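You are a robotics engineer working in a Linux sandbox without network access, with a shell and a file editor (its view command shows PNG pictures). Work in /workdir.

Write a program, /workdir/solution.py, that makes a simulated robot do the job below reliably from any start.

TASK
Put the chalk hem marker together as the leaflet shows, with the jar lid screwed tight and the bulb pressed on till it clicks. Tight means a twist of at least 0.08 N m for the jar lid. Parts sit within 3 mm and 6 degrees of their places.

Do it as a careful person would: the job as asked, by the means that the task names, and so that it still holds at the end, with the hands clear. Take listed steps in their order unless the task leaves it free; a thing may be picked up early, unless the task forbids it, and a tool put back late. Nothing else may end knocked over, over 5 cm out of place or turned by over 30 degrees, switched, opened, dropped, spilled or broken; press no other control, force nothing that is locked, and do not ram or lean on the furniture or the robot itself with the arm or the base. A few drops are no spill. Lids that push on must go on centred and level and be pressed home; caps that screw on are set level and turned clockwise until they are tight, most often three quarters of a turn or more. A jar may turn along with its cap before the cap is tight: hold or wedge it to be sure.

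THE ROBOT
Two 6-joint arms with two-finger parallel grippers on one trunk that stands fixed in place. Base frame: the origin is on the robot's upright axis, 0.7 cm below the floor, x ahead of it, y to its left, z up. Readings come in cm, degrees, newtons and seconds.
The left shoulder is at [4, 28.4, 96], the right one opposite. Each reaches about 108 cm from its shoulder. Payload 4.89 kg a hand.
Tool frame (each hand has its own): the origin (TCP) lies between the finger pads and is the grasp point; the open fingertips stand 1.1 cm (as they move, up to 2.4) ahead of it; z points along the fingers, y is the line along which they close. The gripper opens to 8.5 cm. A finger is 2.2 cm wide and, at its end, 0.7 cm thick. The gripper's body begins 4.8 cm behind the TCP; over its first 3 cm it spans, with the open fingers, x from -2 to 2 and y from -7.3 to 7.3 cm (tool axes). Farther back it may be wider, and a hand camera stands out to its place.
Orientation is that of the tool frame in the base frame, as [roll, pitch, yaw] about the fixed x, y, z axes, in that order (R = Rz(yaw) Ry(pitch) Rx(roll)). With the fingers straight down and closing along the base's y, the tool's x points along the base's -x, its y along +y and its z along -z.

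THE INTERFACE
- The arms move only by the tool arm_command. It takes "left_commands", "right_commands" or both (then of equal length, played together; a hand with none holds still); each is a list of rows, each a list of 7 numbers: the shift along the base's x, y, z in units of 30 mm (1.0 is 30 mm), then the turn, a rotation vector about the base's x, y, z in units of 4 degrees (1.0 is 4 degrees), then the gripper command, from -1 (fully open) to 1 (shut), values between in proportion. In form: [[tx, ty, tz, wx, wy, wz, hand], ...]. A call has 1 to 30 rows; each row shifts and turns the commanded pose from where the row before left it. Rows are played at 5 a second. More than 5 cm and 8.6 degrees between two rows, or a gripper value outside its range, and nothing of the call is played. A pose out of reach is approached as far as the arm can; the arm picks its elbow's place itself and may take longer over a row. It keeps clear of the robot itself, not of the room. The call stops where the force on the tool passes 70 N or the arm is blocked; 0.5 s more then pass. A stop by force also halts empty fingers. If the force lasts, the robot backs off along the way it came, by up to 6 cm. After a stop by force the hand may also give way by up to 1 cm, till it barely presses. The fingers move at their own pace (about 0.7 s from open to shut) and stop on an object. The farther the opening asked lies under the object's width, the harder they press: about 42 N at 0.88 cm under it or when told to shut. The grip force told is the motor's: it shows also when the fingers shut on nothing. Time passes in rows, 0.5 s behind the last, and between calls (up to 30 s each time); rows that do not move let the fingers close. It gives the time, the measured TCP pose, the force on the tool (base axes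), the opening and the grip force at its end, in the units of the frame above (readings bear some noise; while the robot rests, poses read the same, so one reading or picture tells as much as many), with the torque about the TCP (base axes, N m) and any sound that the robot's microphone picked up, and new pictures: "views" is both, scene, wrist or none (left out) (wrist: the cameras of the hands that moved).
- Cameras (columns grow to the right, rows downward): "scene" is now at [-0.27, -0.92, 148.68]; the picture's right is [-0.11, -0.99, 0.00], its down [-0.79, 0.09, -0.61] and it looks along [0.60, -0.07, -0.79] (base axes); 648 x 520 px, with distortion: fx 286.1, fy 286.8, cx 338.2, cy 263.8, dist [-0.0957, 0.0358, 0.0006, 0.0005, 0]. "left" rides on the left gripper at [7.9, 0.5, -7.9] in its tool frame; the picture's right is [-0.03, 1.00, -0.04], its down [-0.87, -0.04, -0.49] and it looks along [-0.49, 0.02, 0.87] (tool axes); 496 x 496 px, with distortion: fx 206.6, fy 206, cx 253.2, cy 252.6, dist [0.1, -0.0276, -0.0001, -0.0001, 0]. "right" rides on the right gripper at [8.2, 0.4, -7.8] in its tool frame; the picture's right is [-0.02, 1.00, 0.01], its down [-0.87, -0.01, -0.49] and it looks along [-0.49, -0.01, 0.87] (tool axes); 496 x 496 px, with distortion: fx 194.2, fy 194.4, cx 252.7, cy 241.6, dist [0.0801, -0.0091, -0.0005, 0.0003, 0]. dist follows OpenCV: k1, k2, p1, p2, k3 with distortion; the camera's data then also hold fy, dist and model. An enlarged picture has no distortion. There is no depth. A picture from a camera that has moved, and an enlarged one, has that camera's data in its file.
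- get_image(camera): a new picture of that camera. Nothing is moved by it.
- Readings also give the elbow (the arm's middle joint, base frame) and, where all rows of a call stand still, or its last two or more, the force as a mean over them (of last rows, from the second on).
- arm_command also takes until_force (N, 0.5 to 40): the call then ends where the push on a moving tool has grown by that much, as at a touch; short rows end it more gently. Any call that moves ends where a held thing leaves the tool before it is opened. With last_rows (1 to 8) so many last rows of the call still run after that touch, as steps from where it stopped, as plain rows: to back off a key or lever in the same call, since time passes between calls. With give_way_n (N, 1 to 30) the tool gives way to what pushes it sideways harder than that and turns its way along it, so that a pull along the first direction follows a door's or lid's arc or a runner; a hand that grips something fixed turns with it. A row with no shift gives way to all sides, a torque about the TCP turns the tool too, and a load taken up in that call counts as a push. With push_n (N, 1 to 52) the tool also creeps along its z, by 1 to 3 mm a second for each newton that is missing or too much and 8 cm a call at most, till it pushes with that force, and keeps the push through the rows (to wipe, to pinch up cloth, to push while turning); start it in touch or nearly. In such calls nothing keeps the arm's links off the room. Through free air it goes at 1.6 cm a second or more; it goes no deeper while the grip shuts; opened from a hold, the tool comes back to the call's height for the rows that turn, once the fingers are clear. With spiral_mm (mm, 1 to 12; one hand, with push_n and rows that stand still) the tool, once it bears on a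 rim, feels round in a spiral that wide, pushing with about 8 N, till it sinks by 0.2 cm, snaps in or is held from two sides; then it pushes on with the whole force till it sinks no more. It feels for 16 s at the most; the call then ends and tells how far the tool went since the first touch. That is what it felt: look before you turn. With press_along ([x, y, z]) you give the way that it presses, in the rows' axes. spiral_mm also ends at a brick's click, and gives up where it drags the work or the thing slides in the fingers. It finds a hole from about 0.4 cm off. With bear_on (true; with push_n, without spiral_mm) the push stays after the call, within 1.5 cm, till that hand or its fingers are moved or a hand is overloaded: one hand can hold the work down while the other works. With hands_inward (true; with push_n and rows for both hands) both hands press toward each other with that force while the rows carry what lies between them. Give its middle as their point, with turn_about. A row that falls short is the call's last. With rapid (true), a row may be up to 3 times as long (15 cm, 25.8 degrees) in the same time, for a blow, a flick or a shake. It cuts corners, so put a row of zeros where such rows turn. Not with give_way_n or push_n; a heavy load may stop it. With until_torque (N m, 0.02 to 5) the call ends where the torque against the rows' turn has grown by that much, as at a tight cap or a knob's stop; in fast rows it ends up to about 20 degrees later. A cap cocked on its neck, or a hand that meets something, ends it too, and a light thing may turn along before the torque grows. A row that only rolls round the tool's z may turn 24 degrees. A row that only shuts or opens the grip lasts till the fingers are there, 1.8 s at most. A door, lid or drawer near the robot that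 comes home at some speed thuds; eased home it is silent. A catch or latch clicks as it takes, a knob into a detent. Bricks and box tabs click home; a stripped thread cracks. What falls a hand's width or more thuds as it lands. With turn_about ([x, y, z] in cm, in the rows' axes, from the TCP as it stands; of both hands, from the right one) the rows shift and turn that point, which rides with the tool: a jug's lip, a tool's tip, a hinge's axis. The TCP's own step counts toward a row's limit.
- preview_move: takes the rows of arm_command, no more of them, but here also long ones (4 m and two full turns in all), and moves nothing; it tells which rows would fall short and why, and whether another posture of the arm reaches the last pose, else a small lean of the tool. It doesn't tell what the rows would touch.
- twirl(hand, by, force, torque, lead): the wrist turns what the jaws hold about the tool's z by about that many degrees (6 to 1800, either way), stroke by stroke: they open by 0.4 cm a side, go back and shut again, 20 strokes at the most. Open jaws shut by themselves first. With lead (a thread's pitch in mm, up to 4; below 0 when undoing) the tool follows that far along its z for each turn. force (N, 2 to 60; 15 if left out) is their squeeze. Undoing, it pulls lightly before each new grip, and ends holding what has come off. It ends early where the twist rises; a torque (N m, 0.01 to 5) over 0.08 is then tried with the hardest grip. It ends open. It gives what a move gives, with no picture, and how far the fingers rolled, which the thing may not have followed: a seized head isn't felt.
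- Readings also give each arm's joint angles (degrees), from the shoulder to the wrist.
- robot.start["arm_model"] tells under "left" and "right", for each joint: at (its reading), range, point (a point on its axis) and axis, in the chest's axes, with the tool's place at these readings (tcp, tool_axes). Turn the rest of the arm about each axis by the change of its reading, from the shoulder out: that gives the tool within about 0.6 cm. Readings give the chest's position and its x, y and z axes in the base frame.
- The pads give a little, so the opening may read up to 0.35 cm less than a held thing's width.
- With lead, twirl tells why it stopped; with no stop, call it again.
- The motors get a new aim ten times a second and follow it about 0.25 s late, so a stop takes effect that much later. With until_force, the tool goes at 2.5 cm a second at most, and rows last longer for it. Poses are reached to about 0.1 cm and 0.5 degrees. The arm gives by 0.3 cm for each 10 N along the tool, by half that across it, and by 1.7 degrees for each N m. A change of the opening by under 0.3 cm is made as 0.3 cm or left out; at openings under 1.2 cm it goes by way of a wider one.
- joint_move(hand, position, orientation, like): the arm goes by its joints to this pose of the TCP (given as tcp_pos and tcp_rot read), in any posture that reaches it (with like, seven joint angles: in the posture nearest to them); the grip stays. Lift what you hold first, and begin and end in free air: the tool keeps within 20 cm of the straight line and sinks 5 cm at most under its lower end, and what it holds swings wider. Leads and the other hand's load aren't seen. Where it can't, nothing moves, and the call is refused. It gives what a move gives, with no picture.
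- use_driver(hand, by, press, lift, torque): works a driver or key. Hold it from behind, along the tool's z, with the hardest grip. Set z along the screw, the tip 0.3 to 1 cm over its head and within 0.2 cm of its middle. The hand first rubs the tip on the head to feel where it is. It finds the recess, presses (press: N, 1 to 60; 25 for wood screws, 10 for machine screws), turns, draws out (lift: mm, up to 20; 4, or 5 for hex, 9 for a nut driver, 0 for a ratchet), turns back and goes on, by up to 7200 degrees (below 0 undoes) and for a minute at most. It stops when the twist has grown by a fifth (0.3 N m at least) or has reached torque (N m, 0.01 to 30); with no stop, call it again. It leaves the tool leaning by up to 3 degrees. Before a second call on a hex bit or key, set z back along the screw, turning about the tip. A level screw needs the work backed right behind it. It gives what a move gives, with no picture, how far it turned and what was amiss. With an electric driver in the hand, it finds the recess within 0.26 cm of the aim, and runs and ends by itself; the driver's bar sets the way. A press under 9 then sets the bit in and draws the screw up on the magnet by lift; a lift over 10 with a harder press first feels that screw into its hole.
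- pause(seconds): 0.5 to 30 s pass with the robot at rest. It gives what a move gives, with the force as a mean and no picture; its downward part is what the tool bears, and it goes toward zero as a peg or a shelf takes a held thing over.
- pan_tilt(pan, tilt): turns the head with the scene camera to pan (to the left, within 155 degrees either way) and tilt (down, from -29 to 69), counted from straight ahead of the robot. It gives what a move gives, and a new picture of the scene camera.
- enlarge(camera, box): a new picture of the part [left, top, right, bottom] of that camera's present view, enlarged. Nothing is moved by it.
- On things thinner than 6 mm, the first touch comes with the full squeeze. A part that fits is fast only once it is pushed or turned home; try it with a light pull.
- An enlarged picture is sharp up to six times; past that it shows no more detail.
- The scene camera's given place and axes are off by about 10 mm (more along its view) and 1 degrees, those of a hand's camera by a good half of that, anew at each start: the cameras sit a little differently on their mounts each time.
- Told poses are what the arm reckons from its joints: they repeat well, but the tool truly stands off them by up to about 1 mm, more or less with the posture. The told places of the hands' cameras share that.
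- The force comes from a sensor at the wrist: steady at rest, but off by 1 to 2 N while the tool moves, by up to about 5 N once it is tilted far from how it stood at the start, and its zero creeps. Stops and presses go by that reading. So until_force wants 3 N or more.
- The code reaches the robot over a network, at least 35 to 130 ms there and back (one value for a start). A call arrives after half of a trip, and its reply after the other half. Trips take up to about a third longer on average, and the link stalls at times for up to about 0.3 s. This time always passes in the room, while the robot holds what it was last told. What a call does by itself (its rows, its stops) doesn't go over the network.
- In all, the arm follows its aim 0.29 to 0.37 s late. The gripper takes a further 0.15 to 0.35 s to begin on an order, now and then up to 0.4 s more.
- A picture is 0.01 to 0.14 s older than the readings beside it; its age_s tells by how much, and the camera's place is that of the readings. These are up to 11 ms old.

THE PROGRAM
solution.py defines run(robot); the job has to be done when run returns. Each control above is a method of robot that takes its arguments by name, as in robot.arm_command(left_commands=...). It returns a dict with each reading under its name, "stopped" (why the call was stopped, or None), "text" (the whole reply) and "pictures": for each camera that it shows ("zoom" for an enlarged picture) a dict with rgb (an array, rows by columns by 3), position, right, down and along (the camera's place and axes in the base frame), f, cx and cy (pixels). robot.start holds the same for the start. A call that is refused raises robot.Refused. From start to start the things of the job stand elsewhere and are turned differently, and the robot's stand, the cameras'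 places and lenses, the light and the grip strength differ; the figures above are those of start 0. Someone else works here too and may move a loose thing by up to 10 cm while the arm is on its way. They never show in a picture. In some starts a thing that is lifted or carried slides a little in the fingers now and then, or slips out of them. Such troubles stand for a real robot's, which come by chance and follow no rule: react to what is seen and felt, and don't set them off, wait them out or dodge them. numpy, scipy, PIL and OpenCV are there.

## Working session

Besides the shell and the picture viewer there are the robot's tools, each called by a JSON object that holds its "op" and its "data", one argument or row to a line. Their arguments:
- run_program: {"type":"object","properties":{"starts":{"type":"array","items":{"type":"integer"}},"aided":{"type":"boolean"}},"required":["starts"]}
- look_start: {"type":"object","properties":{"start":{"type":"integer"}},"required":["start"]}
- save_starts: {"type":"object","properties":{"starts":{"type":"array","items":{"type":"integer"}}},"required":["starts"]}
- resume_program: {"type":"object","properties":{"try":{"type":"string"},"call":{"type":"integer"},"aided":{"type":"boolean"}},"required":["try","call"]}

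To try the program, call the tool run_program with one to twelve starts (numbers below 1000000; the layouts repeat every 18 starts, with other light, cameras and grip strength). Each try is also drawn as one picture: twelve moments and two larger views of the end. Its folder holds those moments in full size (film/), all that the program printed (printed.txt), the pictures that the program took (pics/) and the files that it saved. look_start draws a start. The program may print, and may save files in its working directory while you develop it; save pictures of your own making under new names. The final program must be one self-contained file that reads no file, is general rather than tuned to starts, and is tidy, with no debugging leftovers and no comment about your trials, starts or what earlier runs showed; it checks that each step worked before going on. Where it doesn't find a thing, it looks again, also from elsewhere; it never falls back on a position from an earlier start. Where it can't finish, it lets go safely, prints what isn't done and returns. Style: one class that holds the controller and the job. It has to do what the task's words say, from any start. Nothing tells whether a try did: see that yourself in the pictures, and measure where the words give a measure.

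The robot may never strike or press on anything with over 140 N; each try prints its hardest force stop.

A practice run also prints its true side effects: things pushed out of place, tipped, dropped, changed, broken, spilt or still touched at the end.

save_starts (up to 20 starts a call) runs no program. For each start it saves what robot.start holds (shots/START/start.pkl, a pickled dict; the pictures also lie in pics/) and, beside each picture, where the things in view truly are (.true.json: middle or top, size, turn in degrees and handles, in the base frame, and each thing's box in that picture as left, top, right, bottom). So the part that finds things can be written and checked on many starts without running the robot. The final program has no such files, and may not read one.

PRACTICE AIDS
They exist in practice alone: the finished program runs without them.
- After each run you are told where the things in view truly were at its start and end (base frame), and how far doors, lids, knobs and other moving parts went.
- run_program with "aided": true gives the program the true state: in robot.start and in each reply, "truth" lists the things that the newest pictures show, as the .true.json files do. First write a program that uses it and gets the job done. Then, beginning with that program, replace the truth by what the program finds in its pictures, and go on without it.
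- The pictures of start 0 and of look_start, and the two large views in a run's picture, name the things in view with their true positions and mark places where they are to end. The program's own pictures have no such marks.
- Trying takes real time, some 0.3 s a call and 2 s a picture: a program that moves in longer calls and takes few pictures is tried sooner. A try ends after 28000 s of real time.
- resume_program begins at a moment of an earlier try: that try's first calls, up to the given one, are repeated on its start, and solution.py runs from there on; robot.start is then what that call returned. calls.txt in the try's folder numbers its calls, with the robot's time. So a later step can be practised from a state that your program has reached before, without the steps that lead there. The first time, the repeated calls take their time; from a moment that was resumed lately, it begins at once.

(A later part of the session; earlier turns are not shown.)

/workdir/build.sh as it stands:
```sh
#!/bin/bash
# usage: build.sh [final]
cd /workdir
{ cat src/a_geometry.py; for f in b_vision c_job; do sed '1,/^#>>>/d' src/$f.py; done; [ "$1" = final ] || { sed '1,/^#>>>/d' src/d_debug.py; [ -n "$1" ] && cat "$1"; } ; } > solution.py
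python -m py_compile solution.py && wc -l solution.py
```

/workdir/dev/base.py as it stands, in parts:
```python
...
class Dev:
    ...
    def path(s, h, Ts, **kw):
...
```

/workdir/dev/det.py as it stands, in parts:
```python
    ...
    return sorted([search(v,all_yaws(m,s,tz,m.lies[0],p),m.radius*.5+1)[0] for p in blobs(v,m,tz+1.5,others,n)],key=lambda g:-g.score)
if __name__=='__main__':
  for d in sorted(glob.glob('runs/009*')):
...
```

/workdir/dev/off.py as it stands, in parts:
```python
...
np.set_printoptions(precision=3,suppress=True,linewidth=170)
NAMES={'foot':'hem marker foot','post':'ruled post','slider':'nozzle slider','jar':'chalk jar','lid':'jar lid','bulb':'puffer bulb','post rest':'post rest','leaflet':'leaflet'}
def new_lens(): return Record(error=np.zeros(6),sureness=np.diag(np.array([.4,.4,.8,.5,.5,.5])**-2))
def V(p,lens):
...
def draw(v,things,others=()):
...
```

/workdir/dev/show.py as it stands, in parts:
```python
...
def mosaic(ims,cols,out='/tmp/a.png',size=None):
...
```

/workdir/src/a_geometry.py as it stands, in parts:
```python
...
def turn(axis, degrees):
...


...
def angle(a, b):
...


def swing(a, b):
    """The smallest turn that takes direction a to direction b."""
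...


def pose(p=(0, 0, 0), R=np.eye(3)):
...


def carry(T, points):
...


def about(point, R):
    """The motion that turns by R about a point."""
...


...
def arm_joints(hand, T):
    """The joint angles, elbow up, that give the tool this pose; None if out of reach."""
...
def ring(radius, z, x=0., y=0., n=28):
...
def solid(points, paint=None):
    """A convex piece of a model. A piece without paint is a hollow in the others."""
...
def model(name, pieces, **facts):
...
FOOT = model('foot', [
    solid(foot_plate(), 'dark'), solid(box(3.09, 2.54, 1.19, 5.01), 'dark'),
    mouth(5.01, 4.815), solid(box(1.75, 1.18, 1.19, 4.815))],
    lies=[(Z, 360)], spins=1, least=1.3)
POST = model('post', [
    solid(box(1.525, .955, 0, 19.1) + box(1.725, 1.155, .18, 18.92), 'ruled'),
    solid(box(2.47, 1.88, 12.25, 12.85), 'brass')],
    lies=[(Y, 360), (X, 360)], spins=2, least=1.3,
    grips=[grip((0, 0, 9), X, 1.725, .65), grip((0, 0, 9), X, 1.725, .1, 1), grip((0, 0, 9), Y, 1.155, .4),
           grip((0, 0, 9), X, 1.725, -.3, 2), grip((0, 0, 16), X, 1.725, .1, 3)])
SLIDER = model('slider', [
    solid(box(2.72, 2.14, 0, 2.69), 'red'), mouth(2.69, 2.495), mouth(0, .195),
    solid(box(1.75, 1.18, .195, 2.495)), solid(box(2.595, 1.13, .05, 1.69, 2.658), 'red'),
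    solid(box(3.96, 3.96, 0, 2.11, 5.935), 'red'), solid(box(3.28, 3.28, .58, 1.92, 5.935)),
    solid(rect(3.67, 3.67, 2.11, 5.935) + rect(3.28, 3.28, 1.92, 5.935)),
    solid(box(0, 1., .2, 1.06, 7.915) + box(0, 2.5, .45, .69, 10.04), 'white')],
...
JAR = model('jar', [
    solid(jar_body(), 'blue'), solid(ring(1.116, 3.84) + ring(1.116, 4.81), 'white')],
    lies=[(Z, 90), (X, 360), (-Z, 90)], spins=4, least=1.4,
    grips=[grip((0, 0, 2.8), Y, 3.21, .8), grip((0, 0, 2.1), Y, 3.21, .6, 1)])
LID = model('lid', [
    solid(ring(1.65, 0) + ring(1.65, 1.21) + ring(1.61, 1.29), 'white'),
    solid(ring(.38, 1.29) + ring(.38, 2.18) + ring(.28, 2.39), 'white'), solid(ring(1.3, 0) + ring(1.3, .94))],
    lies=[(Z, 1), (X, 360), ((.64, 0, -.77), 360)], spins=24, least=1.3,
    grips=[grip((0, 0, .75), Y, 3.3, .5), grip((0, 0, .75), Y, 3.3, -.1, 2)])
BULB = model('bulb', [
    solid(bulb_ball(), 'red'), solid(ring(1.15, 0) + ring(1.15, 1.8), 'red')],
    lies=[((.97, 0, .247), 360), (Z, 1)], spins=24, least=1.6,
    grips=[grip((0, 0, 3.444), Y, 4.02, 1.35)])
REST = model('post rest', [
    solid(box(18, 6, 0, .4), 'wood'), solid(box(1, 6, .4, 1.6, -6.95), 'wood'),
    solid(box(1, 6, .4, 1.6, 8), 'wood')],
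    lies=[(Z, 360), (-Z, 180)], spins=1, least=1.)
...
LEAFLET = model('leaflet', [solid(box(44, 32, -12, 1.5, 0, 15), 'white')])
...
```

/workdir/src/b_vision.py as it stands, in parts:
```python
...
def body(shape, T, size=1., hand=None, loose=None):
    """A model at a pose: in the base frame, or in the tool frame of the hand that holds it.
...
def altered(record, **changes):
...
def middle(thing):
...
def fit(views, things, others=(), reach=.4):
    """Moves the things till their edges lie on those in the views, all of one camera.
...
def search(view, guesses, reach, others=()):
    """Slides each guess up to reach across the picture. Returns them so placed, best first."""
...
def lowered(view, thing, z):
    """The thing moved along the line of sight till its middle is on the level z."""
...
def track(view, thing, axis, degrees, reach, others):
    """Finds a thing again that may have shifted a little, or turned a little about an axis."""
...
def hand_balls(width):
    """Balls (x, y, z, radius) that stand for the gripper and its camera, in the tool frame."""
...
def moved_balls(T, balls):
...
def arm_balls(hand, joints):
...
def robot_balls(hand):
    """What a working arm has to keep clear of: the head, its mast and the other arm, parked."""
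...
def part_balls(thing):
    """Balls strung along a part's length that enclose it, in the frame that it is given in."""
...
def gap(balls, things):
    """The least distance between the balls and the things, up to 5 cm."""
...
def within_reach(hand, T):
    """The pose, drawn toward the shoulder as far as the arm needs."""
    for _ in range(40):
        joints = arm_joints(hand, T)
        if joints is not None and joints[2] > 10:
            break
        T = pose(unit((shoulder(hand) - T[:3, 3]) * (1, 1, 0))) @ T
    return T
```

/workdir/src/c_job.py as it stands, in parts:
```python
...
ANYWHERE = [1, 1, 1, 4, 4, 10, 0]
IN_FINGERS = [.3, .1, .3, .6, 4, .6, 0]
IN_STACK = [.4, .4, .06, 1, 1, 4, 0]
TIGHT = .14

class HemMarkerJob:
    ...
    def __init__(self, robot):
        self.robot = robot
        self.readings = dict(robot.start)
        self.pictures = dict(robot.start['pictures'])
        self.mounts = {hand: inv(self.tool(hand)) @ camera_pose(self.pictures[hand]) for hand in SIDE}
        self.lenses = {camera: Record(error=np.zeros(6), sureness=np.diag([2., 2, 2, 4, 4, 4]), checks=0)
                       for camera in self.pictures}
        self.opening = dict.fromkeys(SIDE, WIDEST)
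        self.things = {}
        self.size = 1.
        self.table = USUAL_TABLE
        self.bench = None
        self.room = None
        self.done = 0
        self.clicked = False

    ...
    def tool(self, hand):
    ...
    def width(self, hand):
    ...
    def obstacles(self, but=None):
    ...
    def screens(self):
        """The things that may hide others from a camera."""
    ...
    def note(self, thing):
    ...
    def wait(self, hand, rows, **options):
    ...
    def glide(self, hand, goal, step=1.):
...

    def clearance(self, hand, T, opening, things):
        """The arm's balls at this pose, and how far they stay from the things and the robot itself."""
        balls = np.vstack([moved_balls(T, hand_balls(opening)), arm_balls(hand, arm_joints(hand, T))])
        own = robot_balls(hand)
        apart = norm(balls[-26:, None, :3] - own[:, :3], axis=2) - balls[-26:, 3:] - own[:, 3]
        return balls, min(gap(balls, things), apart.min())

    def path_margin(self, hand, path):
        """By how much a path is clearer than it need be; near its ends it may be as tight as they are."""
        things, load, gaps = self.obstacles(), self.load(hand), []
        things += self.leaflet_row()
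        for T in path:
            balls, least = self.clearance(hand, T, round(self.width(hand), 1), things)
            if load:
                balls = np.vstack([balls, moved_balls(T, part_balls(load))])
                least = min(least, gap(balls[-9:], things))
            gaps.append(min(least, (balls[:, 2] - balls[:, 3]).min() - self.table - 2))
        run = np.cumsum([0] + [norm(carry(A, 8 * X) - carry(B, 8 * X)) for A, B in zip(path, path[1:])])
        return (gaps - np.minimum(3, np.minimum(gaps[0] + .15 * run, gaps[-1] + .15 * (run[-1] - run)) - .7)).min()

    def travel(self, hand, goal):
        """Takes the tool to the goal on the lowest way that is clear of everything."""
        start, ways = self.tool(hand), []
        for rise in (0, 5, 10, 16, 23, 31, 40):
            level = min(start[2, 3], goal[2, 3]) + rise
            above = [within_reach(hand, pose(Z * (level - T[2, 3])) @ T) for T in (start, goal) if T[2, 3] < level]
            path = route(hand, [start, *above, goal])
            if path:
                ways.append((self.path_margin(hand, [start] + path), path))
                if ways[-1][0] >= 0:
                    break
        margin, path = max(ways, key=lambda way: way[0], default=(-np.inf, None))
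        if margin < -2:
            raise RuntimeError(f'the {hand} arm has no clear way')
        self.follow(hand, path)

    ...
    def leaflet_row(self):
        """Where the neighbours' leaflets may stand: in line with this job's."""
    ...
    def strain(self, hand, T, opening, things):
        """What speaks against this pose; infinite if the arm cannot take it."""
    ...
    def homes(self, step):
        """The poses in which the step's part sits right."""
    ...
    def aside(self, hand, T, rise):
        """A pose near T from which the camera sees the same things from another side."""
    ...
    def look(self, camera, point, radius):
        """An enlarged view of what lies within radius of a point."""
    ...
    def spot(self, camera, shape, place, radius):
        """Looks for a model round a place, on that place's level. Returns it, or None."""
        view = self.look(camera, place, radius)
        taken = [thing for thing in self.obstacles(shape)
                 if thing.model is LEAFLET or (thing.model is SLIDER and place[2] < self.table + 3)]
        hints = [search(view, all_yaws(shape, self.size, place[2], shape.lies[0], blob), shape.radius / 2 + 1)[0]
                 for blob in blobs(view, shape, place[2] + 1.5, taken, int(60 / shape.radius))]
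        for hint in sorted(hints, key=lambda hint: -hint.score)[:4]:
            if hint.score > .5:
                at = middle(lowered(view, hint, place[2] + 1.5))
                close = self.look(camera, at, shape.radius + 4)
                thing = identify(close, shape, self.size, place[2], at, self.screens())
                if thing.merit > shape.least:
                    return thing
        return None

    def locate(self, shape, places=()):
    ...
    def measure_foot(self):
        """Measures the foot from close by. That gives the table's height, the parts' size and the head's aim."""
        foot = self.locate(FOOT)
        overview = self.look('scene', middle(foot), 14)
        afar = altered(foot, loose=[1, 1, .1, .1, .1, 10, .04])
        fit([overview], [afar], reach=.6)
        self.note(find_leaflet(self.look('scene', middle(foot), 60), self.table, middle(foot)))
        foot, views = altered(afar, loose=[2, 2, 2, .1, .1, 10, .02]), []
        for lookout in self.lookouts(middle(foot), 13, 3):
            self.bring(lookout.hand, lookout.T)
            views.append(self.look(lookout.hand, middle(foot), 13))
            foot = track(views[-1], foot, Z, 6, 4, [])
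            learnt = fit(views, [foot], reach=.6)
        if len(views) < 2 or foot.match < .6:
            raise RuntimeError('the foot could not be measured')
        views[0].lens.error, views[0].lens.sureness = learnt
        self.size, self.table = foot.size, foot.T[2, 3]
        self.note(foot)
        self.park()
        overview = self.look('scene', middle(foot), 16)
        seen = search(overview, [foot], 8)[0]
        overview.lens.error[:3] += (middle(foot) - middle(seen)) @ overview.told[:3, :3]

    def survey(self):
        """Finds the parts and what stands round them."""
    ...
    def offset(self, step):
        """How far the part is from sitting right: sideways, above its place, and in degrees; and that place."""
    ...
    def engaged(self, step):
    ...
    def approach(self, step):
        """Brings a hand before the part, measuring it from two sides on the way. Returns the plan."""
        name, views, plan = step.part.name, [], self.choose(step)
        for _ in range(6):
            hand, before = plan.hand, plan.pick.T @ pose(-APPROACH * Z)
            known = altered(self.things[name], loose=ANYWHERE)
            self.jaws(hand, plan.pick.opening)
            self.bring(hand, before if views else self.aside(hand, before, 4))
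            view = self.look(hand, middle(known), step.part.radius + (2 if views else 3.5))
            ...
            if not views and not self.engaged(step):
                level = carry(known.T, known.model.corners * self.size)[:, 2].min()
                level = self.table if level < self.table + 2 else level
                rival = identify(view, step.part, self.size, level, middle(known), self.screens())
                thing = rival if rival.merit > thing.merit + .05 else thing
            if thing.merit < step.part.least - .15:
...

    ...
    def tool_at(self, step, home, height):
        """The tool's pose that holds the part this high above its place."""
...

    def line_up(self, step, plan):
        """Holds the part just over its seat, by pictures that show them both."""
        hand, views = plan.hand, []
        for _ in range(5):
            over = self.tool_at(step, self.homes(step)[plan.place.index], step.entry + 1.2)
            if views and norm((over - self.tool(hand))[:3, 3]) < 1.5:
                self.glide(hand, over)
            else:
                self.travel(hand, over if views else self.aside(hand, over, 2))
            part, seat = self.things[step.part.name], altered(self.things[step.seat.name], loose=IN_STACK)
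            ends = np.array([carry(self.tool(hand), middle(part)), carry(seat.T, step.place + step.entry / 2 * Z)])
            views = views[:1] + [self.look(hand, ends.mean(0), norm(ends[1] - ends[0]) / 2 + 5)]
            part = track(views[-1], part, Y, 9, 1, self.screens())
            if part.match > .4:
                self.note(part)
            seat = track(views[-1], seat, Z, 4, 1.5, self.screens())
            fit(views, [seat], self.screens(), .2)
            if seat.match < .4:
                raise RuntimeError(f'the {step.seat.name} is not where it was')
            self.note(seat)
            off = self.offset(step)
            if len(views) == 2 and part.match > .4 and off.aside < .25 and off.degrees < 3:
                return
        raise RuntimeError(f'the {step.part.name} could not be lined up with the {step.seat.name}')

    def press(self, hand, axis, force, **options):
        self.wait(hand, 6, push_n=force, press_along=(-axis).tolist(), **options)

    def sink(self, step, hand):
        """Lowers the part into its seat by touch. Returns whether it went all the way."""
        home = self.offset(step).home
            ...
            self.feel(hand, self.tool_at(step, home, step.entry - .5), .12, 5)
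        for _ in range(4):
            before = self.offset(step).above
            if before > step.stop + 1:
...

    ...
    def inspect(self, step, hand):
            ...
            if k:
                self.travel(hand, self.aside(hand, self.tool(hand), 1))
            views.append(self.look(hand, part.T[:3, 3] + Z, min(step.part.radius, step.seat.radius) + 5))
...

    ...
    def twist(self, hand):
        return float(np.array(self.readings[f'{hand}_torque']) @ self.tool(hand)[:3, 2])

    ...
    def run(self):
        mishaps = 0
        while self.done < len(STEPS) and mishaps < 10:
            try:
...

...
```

View /workdir/runs/010_start19/film.png

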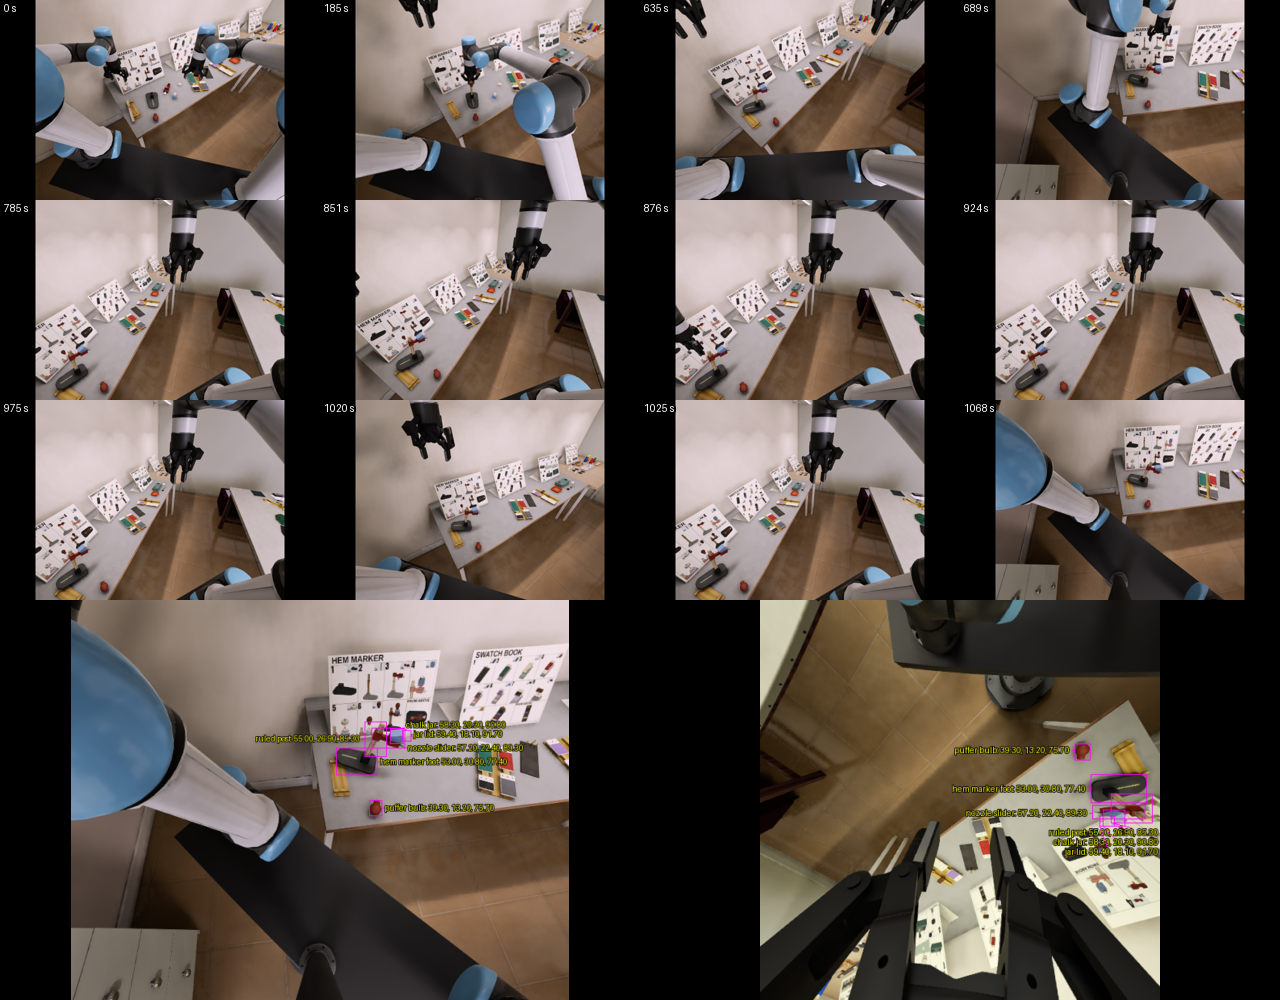

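```bash
cd /workdir && grep -v "  note" runs/010_start19/log.txt | cut -c1-150 | sed -n '151,160p;186,200p'; grep -n "note foot" runs/010_start19/log.txt | head -3; grep -v "  note" runs/010_start108/log.txt | cut -c1-190 | sed -n '30,42p'; grep -v "  note" runs/010_start108/log.txt | cut -c1-190 | grep -A14 "sink post"; grep "note foot" runs/010_start108/log.txt | head -3
```

```text
 416.2 #189     arm_command {'push_n': 6}   [63.41 23.49 94.95] F [2.3, -3.3, 5.0] M [-0.06, 0.06, 0.34] w 3.27   
 417.5 #190     arm_command {'push_n': 6}   [63.43 23.49 94.91] F [1.5, -3.5, 6.1] M [-0.07, 0.06, 0.45] w 3.27   
 418.8 #191     arm_command {'push_n': 6}   [63.41 23.46 94.92] F [1.7, -3.6, 4.7] M [-0.01, 0.06, 0.48] w 3.27   
 420.1 #192     arm_command {'push_n': 6}   [63.37 23.45 94.84] F [-0.5, -5.0, 4.4] M [-0.09, 0.13, 0.44] w 3.27   
 421.5 #193     arm_command {'push_n': 6}   [63.25 23.34 94.79] F [-3.2, -5.7, 5.3] M [-0.19, 0.31, 0.34] w 3.27   
 422.8 #194     arm_command {'push_n': 6}   [63.24 23.35 94.77] F [-3.3, -5.5, 5.9] M [-0.25, 0.39, 0.33] w 3.27   
 424.1 #195     arm_command {'push_n': 6}   [63.23 23.34 94.77] F [-3.6, -5.8, 5.6] M [-0.28, 0.38, 0.35] w 3.27   
 425.4 #196     arm_command {'push_n': 6}   [63.24 23.35 94.77] F [-4.4, -5.8, 6.3] M [-0.28, 0.39, 0.36] w 3.27   
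 426.8 #197     arm_command {'push_n': 6}   [63.24 23.38 94.77] F [-4.1, -5.3, 6.3] M [-0.26, 0.49, 0.33] w 3.27   
 428.1 #198     arm_command {'push_n': 6}   [63.23 23.35 94.75] F [-4.7, -5.2, 7.6] M [-0.37, 0.5, 0.35] w 3.27   
 462.6 #224     arm_command {'push_n': 6}   [63.2  23.66 95.42] F [-5.2, 1.8, 6.7] M [0.43, 0.85, 0.19] w 3.40   
 463.9 #225     arm_command {'push_n': 6}   [63.22 23.67 95.47] F [-5.8, 2.3, 5.9] M [0.48, 0.71, 0.16] w 3.40   
 463.9 #225 let_go   cpu 50
 470.9 #230 TROUBLE RuntimeError: the lid is not seen on the jar
 470.9 #230 let_go   cpu 51
 481.2 #233 review lid cpu 51
 481.2 #234   track v61 foot merit 0.29 match 0.22 [54.55 20.98 77.12] up [-0.02  0.05  1.  ] err [ 1.55 -9.82 -0.28] tilt 2.8/8 yaw -154.3/116.0
 481.2 #234 locate foot  cpu 51
 481.2 #236   identify v63 foot merit 1.28 match 0.43 [53.87 31.25 76.75] up [ 0.03 -0.    1.  ] err [ 0.87  0.45 -0.65] tilt 1.5/8 yaw 105.7/116.0
 481.2 #237   identify v64 foot merit 1.30 match 0.42 [53.7  31.08 77.24] up [0.04 0.01 1.  ] err [ 0.7   0.28 -0.16] tilt 2.1/8 yaw 104.9/116.0
 481.2 #239   identify v66 foot merit 1.22 match 0.45 [54.8  31.81 76.23] up [0.01 0.05 1.  ] err [ 1.8   1.01 -1.17] tilt 3.1/8 yaw 109.7/116.0
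 481.2 #240   identify v67 foot merit 1.27 match 0.51 [55.06 31.95 75.98] up [0.02 0.05 1.  ] err [ 2.06  1.15 -1.42] tilt 3.1/8 yaw 110.8/116.0
 481.2 #242   identify v69 foot merit 1.33 match 0.55 [53.96 31.25 76.87] up [ 0.03 -0.01  1.  ] err [ 0.96  0.45 -0.53] tilt 2.1/8 yaw 111.1/116.0
 481.2 #242   track v61 lid merit 0.72 match 0.29 [62.33 23.12 94.24] up [-0.07 -0.04  1.  ] err [4.23 2.92 1.04] tilt 4.5/9 yaw 105.9/-140.0
 481.2 #242 locate lid  cpu 61
4:   8.5 #4   note foot  [54.41 19.62 78.1 ] match 0.93 size 1.000 err [-0.39  0.02  1.7 ] tilt 0.3/0 yaw -156.8/-157.0
11:  34.6 #17   note foot  [54.8  19.59 76.46] match 0.91 size 1.029 err [ 0.   -0.01  0.06] tilt 0.2/0 yaw -157.1/-157.0
47:  96.9 #51   note foot  [54.72 19.71 76.24] match 0.94 size 1.029 err [-0.08  0.11 -0.16] tilt 0.1/0 yaw -157.0/-157.0
  91.6 #46   track v25 post merit 1.60 match 0.86 [-0.58 -0.01  2.15] up [-0.    0.87 -0.49] err [-0.03  0.05  0.13] tilt 0.7/0 yaw -6.6/-6.0
  91.6 #46   track v25 foot merit 0.00 match 0.00 [75.97 -5.61 79.1 ] up [-0. -0.  1.] err [-1.63  0.09  2.  ] tilt 0.2/0 yaw -2.6/-7.0
  93.4 #47 put_down   cpu 28
 107.4 #51     arm_command {'until_force': 4}  the row's line, as far along as the tool got  [42.83 12.92 78.46] F [-0.9, -2.0, 0.6] M [0.27, -0.11, 0.06] w 1.68 above 1.76 aside 36.00  
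 107.4 #51 let_go   cpu 28
 111.9 #53 TROUBLE RuntimeError: the foot is not where it was
 111.9 #53 let_go   cpu 28
 121.0 #56 review post cpu 28
 121.0 #57   track v26 foot merit 2.06 match 0.91 [78.48 -5.6  76.26] up [-0.02 -0.    1.  ] err [ 0.88  0.1  -0.84] tilt 1.3/0 yaw -6.8/-7.0
 121.0 #57   track v26 post merit 2.11 match 0.91 [43.66 12.04 75.87] up [ 0.   -0.99 -0.14] err [ 1.16  0.04 -0.63] tilt 98.1/96 yaw -19.8/-19.0
 121.0 #57   track v26 slider merit 1.87 match 0.67 [ 69.5  -18.52  74.33] up [ 0.   -0.01  1.  ] err [ 1.9  -0.22 -1.67] tilt 0.3/0 yaw -67.1/-67.0
 121.0 #57   track v26 jar merit 1.93 match 0.84 [61.48 -9.4  75.05] up [-0.02  0.01  1.  ] err [ 2.08 -0.1  -1.95] tilt 1.1/0 yaw 14.4/-166.0
 121.0 #57   track v26 lid merit 1.97 match 0.88 [53.96 -0.8  72.85] up [0.03 0.01 1.  ] err [ 2.66 -0.   -3.05] tilt 1.9/0 yaw -9.5/-57.0
 162.7 #78 sink post  cpu 33
 166.6 #80     arm_command {'until_force': 5}   [74.72 -3.9  89.73] F [-1.4, -2.0, 1.6] M [-0.04, -0.14, 0.12] w 1.68 above 3.46 aside 0.06  
 167.8 #81     arm_command {'until_force': 5}  the row's line, as far along as the tool got  [74.69 -3.96 89.61] F [-1.5, -2.2, 1.5] M [-0.06, -0.13, 0.13] w 1.68 above 3.35 aside 0.15  
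 169.3 #82     arm_command {'until_force': 5}  the row's line, as far along as the tool got  [74.68 -3.94 89.6 ] F [-1.6, -2.5, -0.3] M [-0.08, -0.11, 0.09] w 1.68 above 3.34 aside 0.14  
 171.2 #83     arm_command {'push_n': 10}   [74.74 -3.91 87.5 ] F [-1.8, -1.3, -0.4] M [0.08, -0.17, 0.14] w 1.68 above 1.23 aside 0.07  
 172.6 #84     arm_command {'until_force': 5}   [74.73 -3.84 86.72] F [-3.0, -3.5, 1.2] M [-0.11, -0.08, 0.08] w 1.68 above 0.45 aside 0.03  
 174.8 #85     arm_command {'until_force': 5}  the row's line, as far along as the tool got  [74.71 -3.83 86.2 ] F [-1.5, -1.3, 1.3] M [0.1, -0.13, 0.11] w 1.68 above -0.07 aside 0.02  
 176.6 #86     arm_command {'push_n': 10}   [74.68 -3.82 86.2 ] F [-3.1, -3.0, 8.2] M [-0.13, 0.06, 0.11] w 1.68 above -0.06 aside 0.02  
 176.6 #86 let_go   cpu 33
 182.4 #91 INSPECT post aside 0.02 above -0.07 deg 1.02
 182.4 #91 review slider cpu 33
 189.0 #93   track v35 foot merit 1.97 match 0.93 [78.51 -5.77 76.24] up [-0.02 -0.01  1.  ] err [ 0.91 -0.07 -0.86] tilt 1.4/0 yaw -6.8/-7.0
 189.0 #93   track v35 slider merit 1.86 match 0.67 [ 69.53 -18.54  74.3 ] up [ 0. -0.  1.] err [ 1.93 -0.24 -1.7 ] tilt 0.1/0 yaw -67.1/-67.0
 189.0 #93   track v35 jar merit 1.89 match 0.82 [61.52 -9.42 75.01] up [-0.01  0.01  1.  ] err [ 2.12 -0.12 -1.99] tilt 1.0/0 yaw 14.5/-166.0
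 189.0 #93   track v35 lid merit 1.98 match 0.88 [53.71 -0.8  73.22] up [0.03 0.02 1.  ] err [ 2.41 -0.   -2.68] tilt 1.7/0 yaw -10.3/-57.0
   7.5 #4   note foot  [77.86 -7.39 74.49] match 0.77 size 1.000 err [ 0.26 -1.69 -2.61] tilt 0.5/0 yaw -6.8/-7.0
  33.9 #17   note foot  [77.6  -5.67 77.03] match 0.89 size 0.989 err [ 0.    0.03 -0.07] tilt 0.2/0 yaw -6.6/-7.0
 160.7 #76   note foot  [77.54 -5.66 77.04] match 0.91 size 0.989 err [-0.06  0.04 -0.06] tilt 0.1/0 yaw -6.7/-7.0
```

```bash
cd /workdir && cat > dev/rv.py <<'EOF'
from off import *
MODELS={m.name:m for m in (FOOT,POST,SLIDER,JAR,LID,BULB,REST,LEAFLET)}
def B(b): return altered(body(MODELS[b['name']],b['T'],b['size'],b['hand'],b['loose']),match=b['match'],merit=b['merit'])
def load(run): return pickle.load(open(glob.glob(f'/workdir/runs/{run}/views.pkl')[0],'rb'))
def view(p):
    p=dict(p); p['rgb']=cv2.imdecode(p['rgb'],1); v=V(p,Record(**p['lens'])); v.things={k:B(b) for k,b in p['things'].items()}; v.fits=[B(b) for b in p['fits']]; v.p=p
    v.screens=[t for t in v.things.values() if t.model not in (LEAFLET,REST)] if False else [t for k,t in v.things.items() if k not in ('leaflet','post rest')]
    return v
if __name__=='__main__':
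    ims=[]
    for a in sys.argv[1:]:
        if '_' in a: L=load(a); continue
        v=view(L[int(a.rstrip('r'))]); F={f.model.name:f for f in v.fits}
        im=v.rgb.copy() if a.endswith('r') else draw(v,list(F.values()) or v.screens,v.screens); cv2.putText(im,a,(5,20),0,.7,(255,255,0),2); ims.append(cv2.resize(im,(480,480*im.shape[0]//im.shape[1])))
    mosaic(ims,min(4,len(ims)))
EOF
python dev/rv.py 010_start19 28 34 42 51 010_start108 28 29 30 31
```

```text
(no output)
```

View /tmp/a.png

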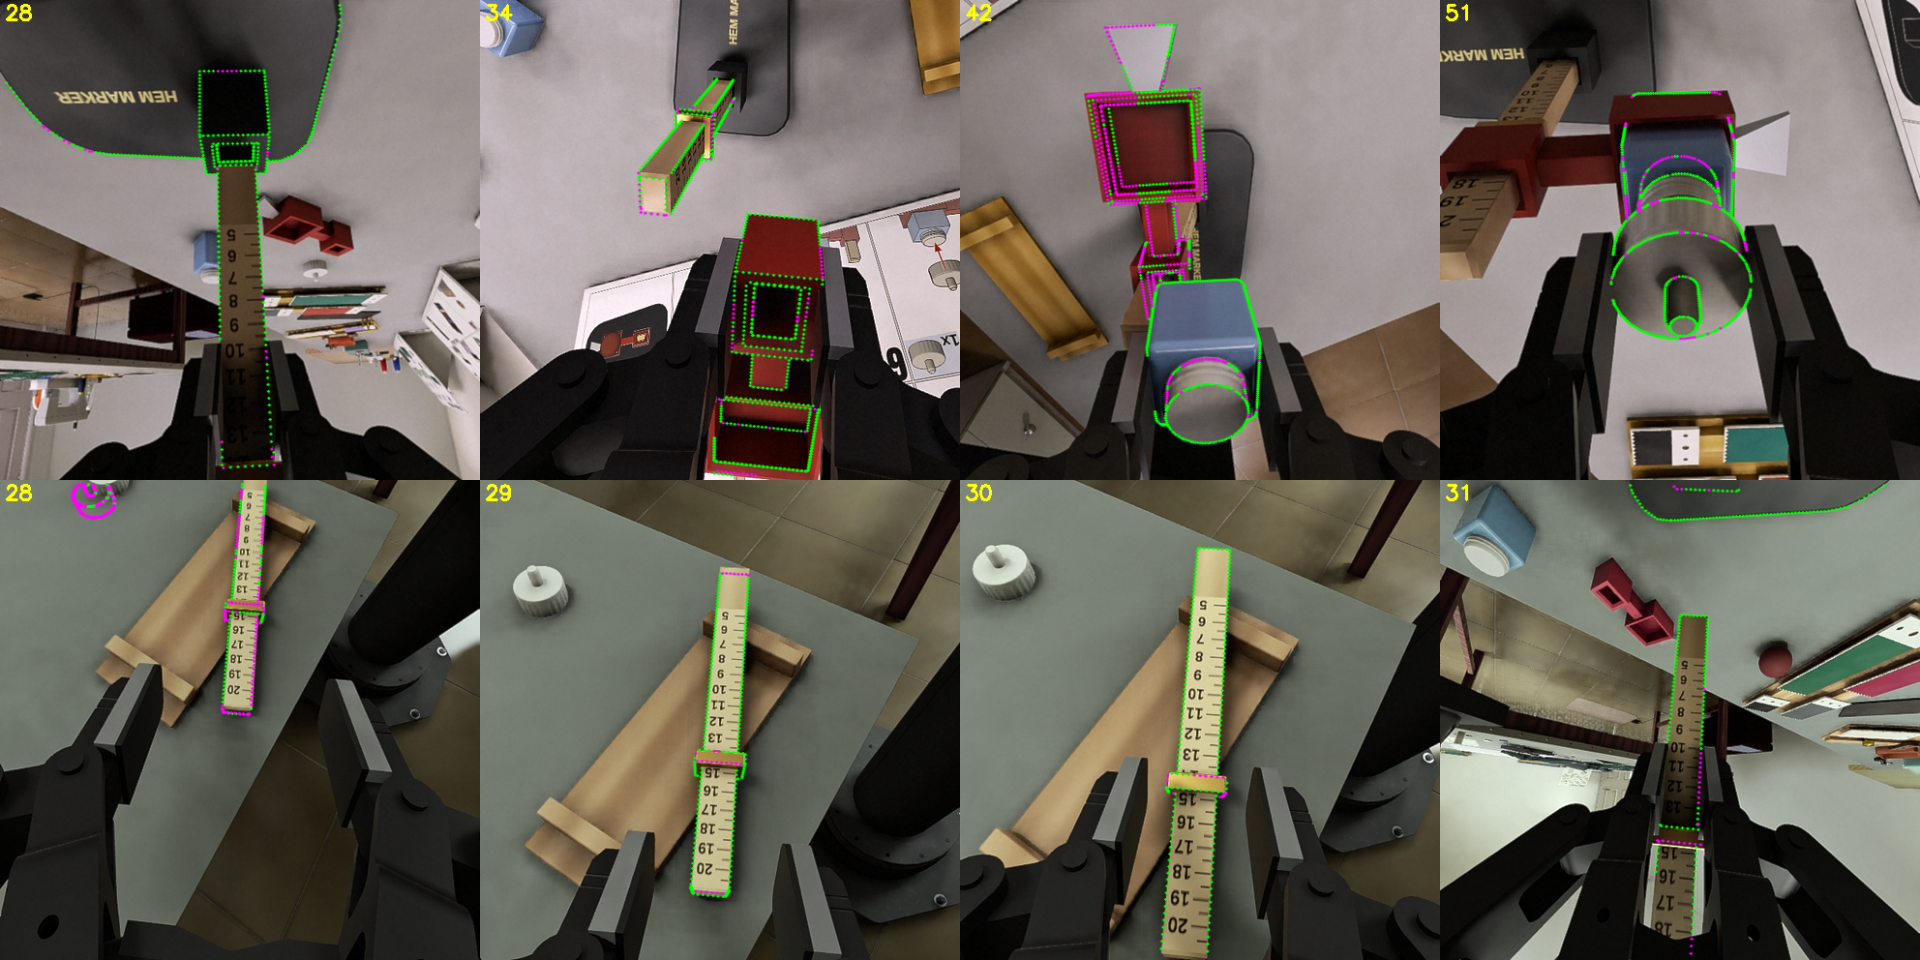

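```bash
cd /workdir && cat > dev/ed.py <<'EOF'
import re
class F:
    def __init__(s,n): s.p=f'/workdir/src/{n}.py'; s.t=open(s.p).read()
    def rep(s,a,b):
        assert s.t.count(a)==1,(s.t.count(a),a); s.t=s.t.replace(a,b); s.save()
    def fn(s,new,after=None):
        m=re.match(r'( *)def (\w+)',new); ind,name=m.groups()
        m=re.search(rf'^{ind}def {after or name}\(.*?\n(?=\n+ {{0,{len(ind)}}}\S|\Z)',s.t,re.S|re.M); assert m,name
        s.t=s.t[:m.end()]+('\n' if ind else '\n\n')+new+s.t[m.end():] if after else s.t[:m.start()]+new+s.t[m.end():]; s.save()
    def drop(s,name,ind='    '):
        m=re.search(rf'^{ind}def {name}\(.*?\n\n+(?= {{0,{len(ind)}}}\S)',s.t,re.S|re.M); s.t=s.t[:m.start()]+s.t[m.end():]; s.save()
    def save(s): open(s.p,'w').write(s.t)
A,Bv,C,D=(F(n) for n in ('a_geometry','b_vision','c_job','d_debug'))
EOF
cd dev && python - <<'EOF'
from ed import *
A.rep("solid(ring(1.116, 3.84) + ring(1.116, 4.81), 'white')","solid(ring(1.22, 3.84) + ring(1.22, 4.45) + ring(1.116, 4.81), 'white')")
C.fn('''    def clearance(self, hand, T, opening, things):
        """The balls of the arm and its load at this pose, and how far they stay from the things and the robot."""
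        load, own = self.load(hand), robot_balls(hand)
        carried = np.vstack([part_balls(load), hand_balls(opening)]) if load else hand_balls(opening)
        balls = np.vstack([moved_balls(T, carried), arm_balls(hand, arm_joints(hand, T))])
        bulk = balls[balls[:, 3] > 2]
        apart = norm(bulk[:, None, :3] - own[:, :3], axis=2) - bulk[:, 3:] - own[:, 3]
        return balls, min(gap(balls, things), apart.min())
''')
C.fn('''    def path_margin(self, hand, path):
        """By how much a path is clearer than it need be; near its ends it may be as tight as they are."""
        things, gaps = self.obstacles() + self.leaflet_row(), []
        for T in path:
            balls, least = self.clearance(hand, T, round(self.width(hand), 1), things)
            gaps.append(min(least, (balls[:, 2] - balls[:, 3]).min() - self.table - 2))
        run = np.cumsum([0] + [norm(carry(A, 8 * X) - carry(B, 8 * X)) for A, B in zip(path, path[1:])])
        needed = np.minimum(gaps[0] + .15 * run, gaps[-1] + .15 * (run[-1] - run)) - .4
        return (gaps - needed.clip(max=3)).min()
''')
C.rep("if margin < -2:","if margin < -1.5:")
C.fn('''    def aside(self, hand, T, rise, point):
        """A pose near T and a little higher, from which the camera sees the point from another side."""
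        ahead, across, options = np.cross(T[:3, 1], -Z), T[:3, 1], [(100, T)]
        for shift in (-6 * ahead, 5 * across, -5 * across, 4 * across - 4 * ahead, -4 * across - 4 * ahead, 4 * ahead):
            other = pose(shift + rise * Z) @ T
            sights = [carry(inv(tool @ self.mounts[hand]), point) for tool in (T, other)]
            cost = self.strain(hand, other, round(self.width(hand), 1), self.obstacles())
            options.append((cost - angle(*sights) / 10 + max(0, angle(sights[1], Z) - 28) / 3, other))
        return min(options, key=lambda option: option[0])[1]
''')
C.rep("self.aside(hand, before, 4)","self.aside(hand, before, 4, middle(known))")
C.rep("self.aside(hand, self.tool(hand), 1)","self.aside(hand, self.tool(hand), 1, part.T[:3, 3])")
C.rep("""                if thing.merit > shape.least:
                    return thing
""","""                if thing.merit > shape.least:
                    hover = bottom(thing) - place[2]
                    return lowered(close, thing, middle(thing)[2] - hover + np.clip(hover, 0, 1.3) * (shape is POST))
""")
C.rep("""                level = carry(known.T, known.model.corners * self.size)[:, 2].min()
                level = self.table if level < self.table + 2 else level
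""","""                level = self.table if bottom(known) < self.table + 2 else bottom(known)
""")
Bv.fn('''def bottom(thing):
    return carry(thing.T, thing.model.corners * thing.size)[:, 2].min()
''',after='middle')
C.rep("""        overview.lens.error[:3] += (middle(foot) - middle(seen)) @ overview.told[:3, :3]
""","""        overview.lens.error[:3] += (middle(foot) - middle(seen)) @ overview.told[:3, :3]
        overview.lens.error = fit([overview], [altered(foot, loose=np.zeros(7))])[0]
""")
C.rep("""Record(error=np.zeros(6), sureness=np.diag([2., 2, 2, 4, 4, 4]), checks=0)""","""Record(error=np.zeros(6), sureness=np.diag([1, 1, .3, 4, 4, 4]), checks=0)""")
C.rep("""            known = altered(self.things[name], loose=ANYWHERE)
            self.jaws""","""            known = altered(self.things[name], loose=ON_AXIS if self.engaged(step) else ANYWHERE)
            self.jaws""")
C.rep("IN_STACK = [.4, .4, .06, 1, 1, 4, 0]\nTIGHT = .14","IN_STACK = [.4, .4, .06, .5, .5, 4, 0]\nON_AXIS = [.4, .4, .4, .3, .3, 4, 0]\nTIGHT = .135")
C.fn('''    def line_up(self, step, plan):
        """Holds the part just over its seat, by pictures that show them both."""
        hand, views = plan.hand, []
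        for _ in range(7):
            home = self.homes(step)[plan.place.index]
            over, opening = self.tool_at(step, home, step.entry + 1.2), carry(home, step.entry * Z)
            if len(views) == 2:
                self.glide(hand, over)
            else:
                self.travel(hand, over if views else self.aside(hand, over, 2, opening))
            part, seat = self.things[step.part.name], altered(self.things[step.seat.name], loose=IN_STACK)
            held = carry(self.tool(hand), middle(part))
            view = self.look(hand, (held + opening) / 2, norm(held - opening) / 2 + 5)
            part = track(view, part, Y, 9, 1, self.screens())
            if part.match > .5:
                self.note(part)
            if not views:
                seat = track(view, seat, Z, 4, 2, self.screens())
                if seat.match < .5:
                    raise RuntimeError(f'the {step.seat.name} is not where it was')
            views, expected = views[:1] + [view], seat.match
            fit(views, [seat], self.screens(), .25)
            if seat.match < expected - .2:
                views = []
            self.note(seat)
            off = self.offset(step)
            if len(views) == 2 and part.match > .5 and off.aside < .3 and off.degrees < 3:
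                return
        raise RuntimeError(f'the {step.part.name} could not be lined up with the {step.seat.name}')
''')
C.rep("""        for _ in range(4):
            before = self.offset(step).above""","""        for _ in range(6):
            before = self.offset(step).above""")
C.rep("self.wait(hand, 6, push_n=force","self.wait(hand, 8, push_n=force")
C.rep("""        self.note(part)
        self.note(seat)
        return self.offset(step)
""","""        self.note(part)
        self.note(seat)
        off = self.offset(step)
        if off.degrees < 6 and step.part.spins > 2:
            part.T = about(middle(part), swing(part.T[:3, 2], seat.T[:3, 2])) @ part.T
        return off
""")
C.rep("return float(np.array(self.readings[f'{hand}_torque']) @ self.tool(hand)[:3, 2])","return -self.tool(hand)[:3, 2] @ self.readings[f'{hand}_torque']")
C.rep("""        for _ in range(40):
            ahead = self.tool(hand) @ pose(R=turn(Z, 3))""","""        for _ in range(20):
            ahead = self.tool(hand) @ pose(R=turn(Z, 2))""")
C.rep("mishaps < 10","mishaps < 5")
EOF
cd .. && ./build.sh
```

```text
1465 solution.py
```

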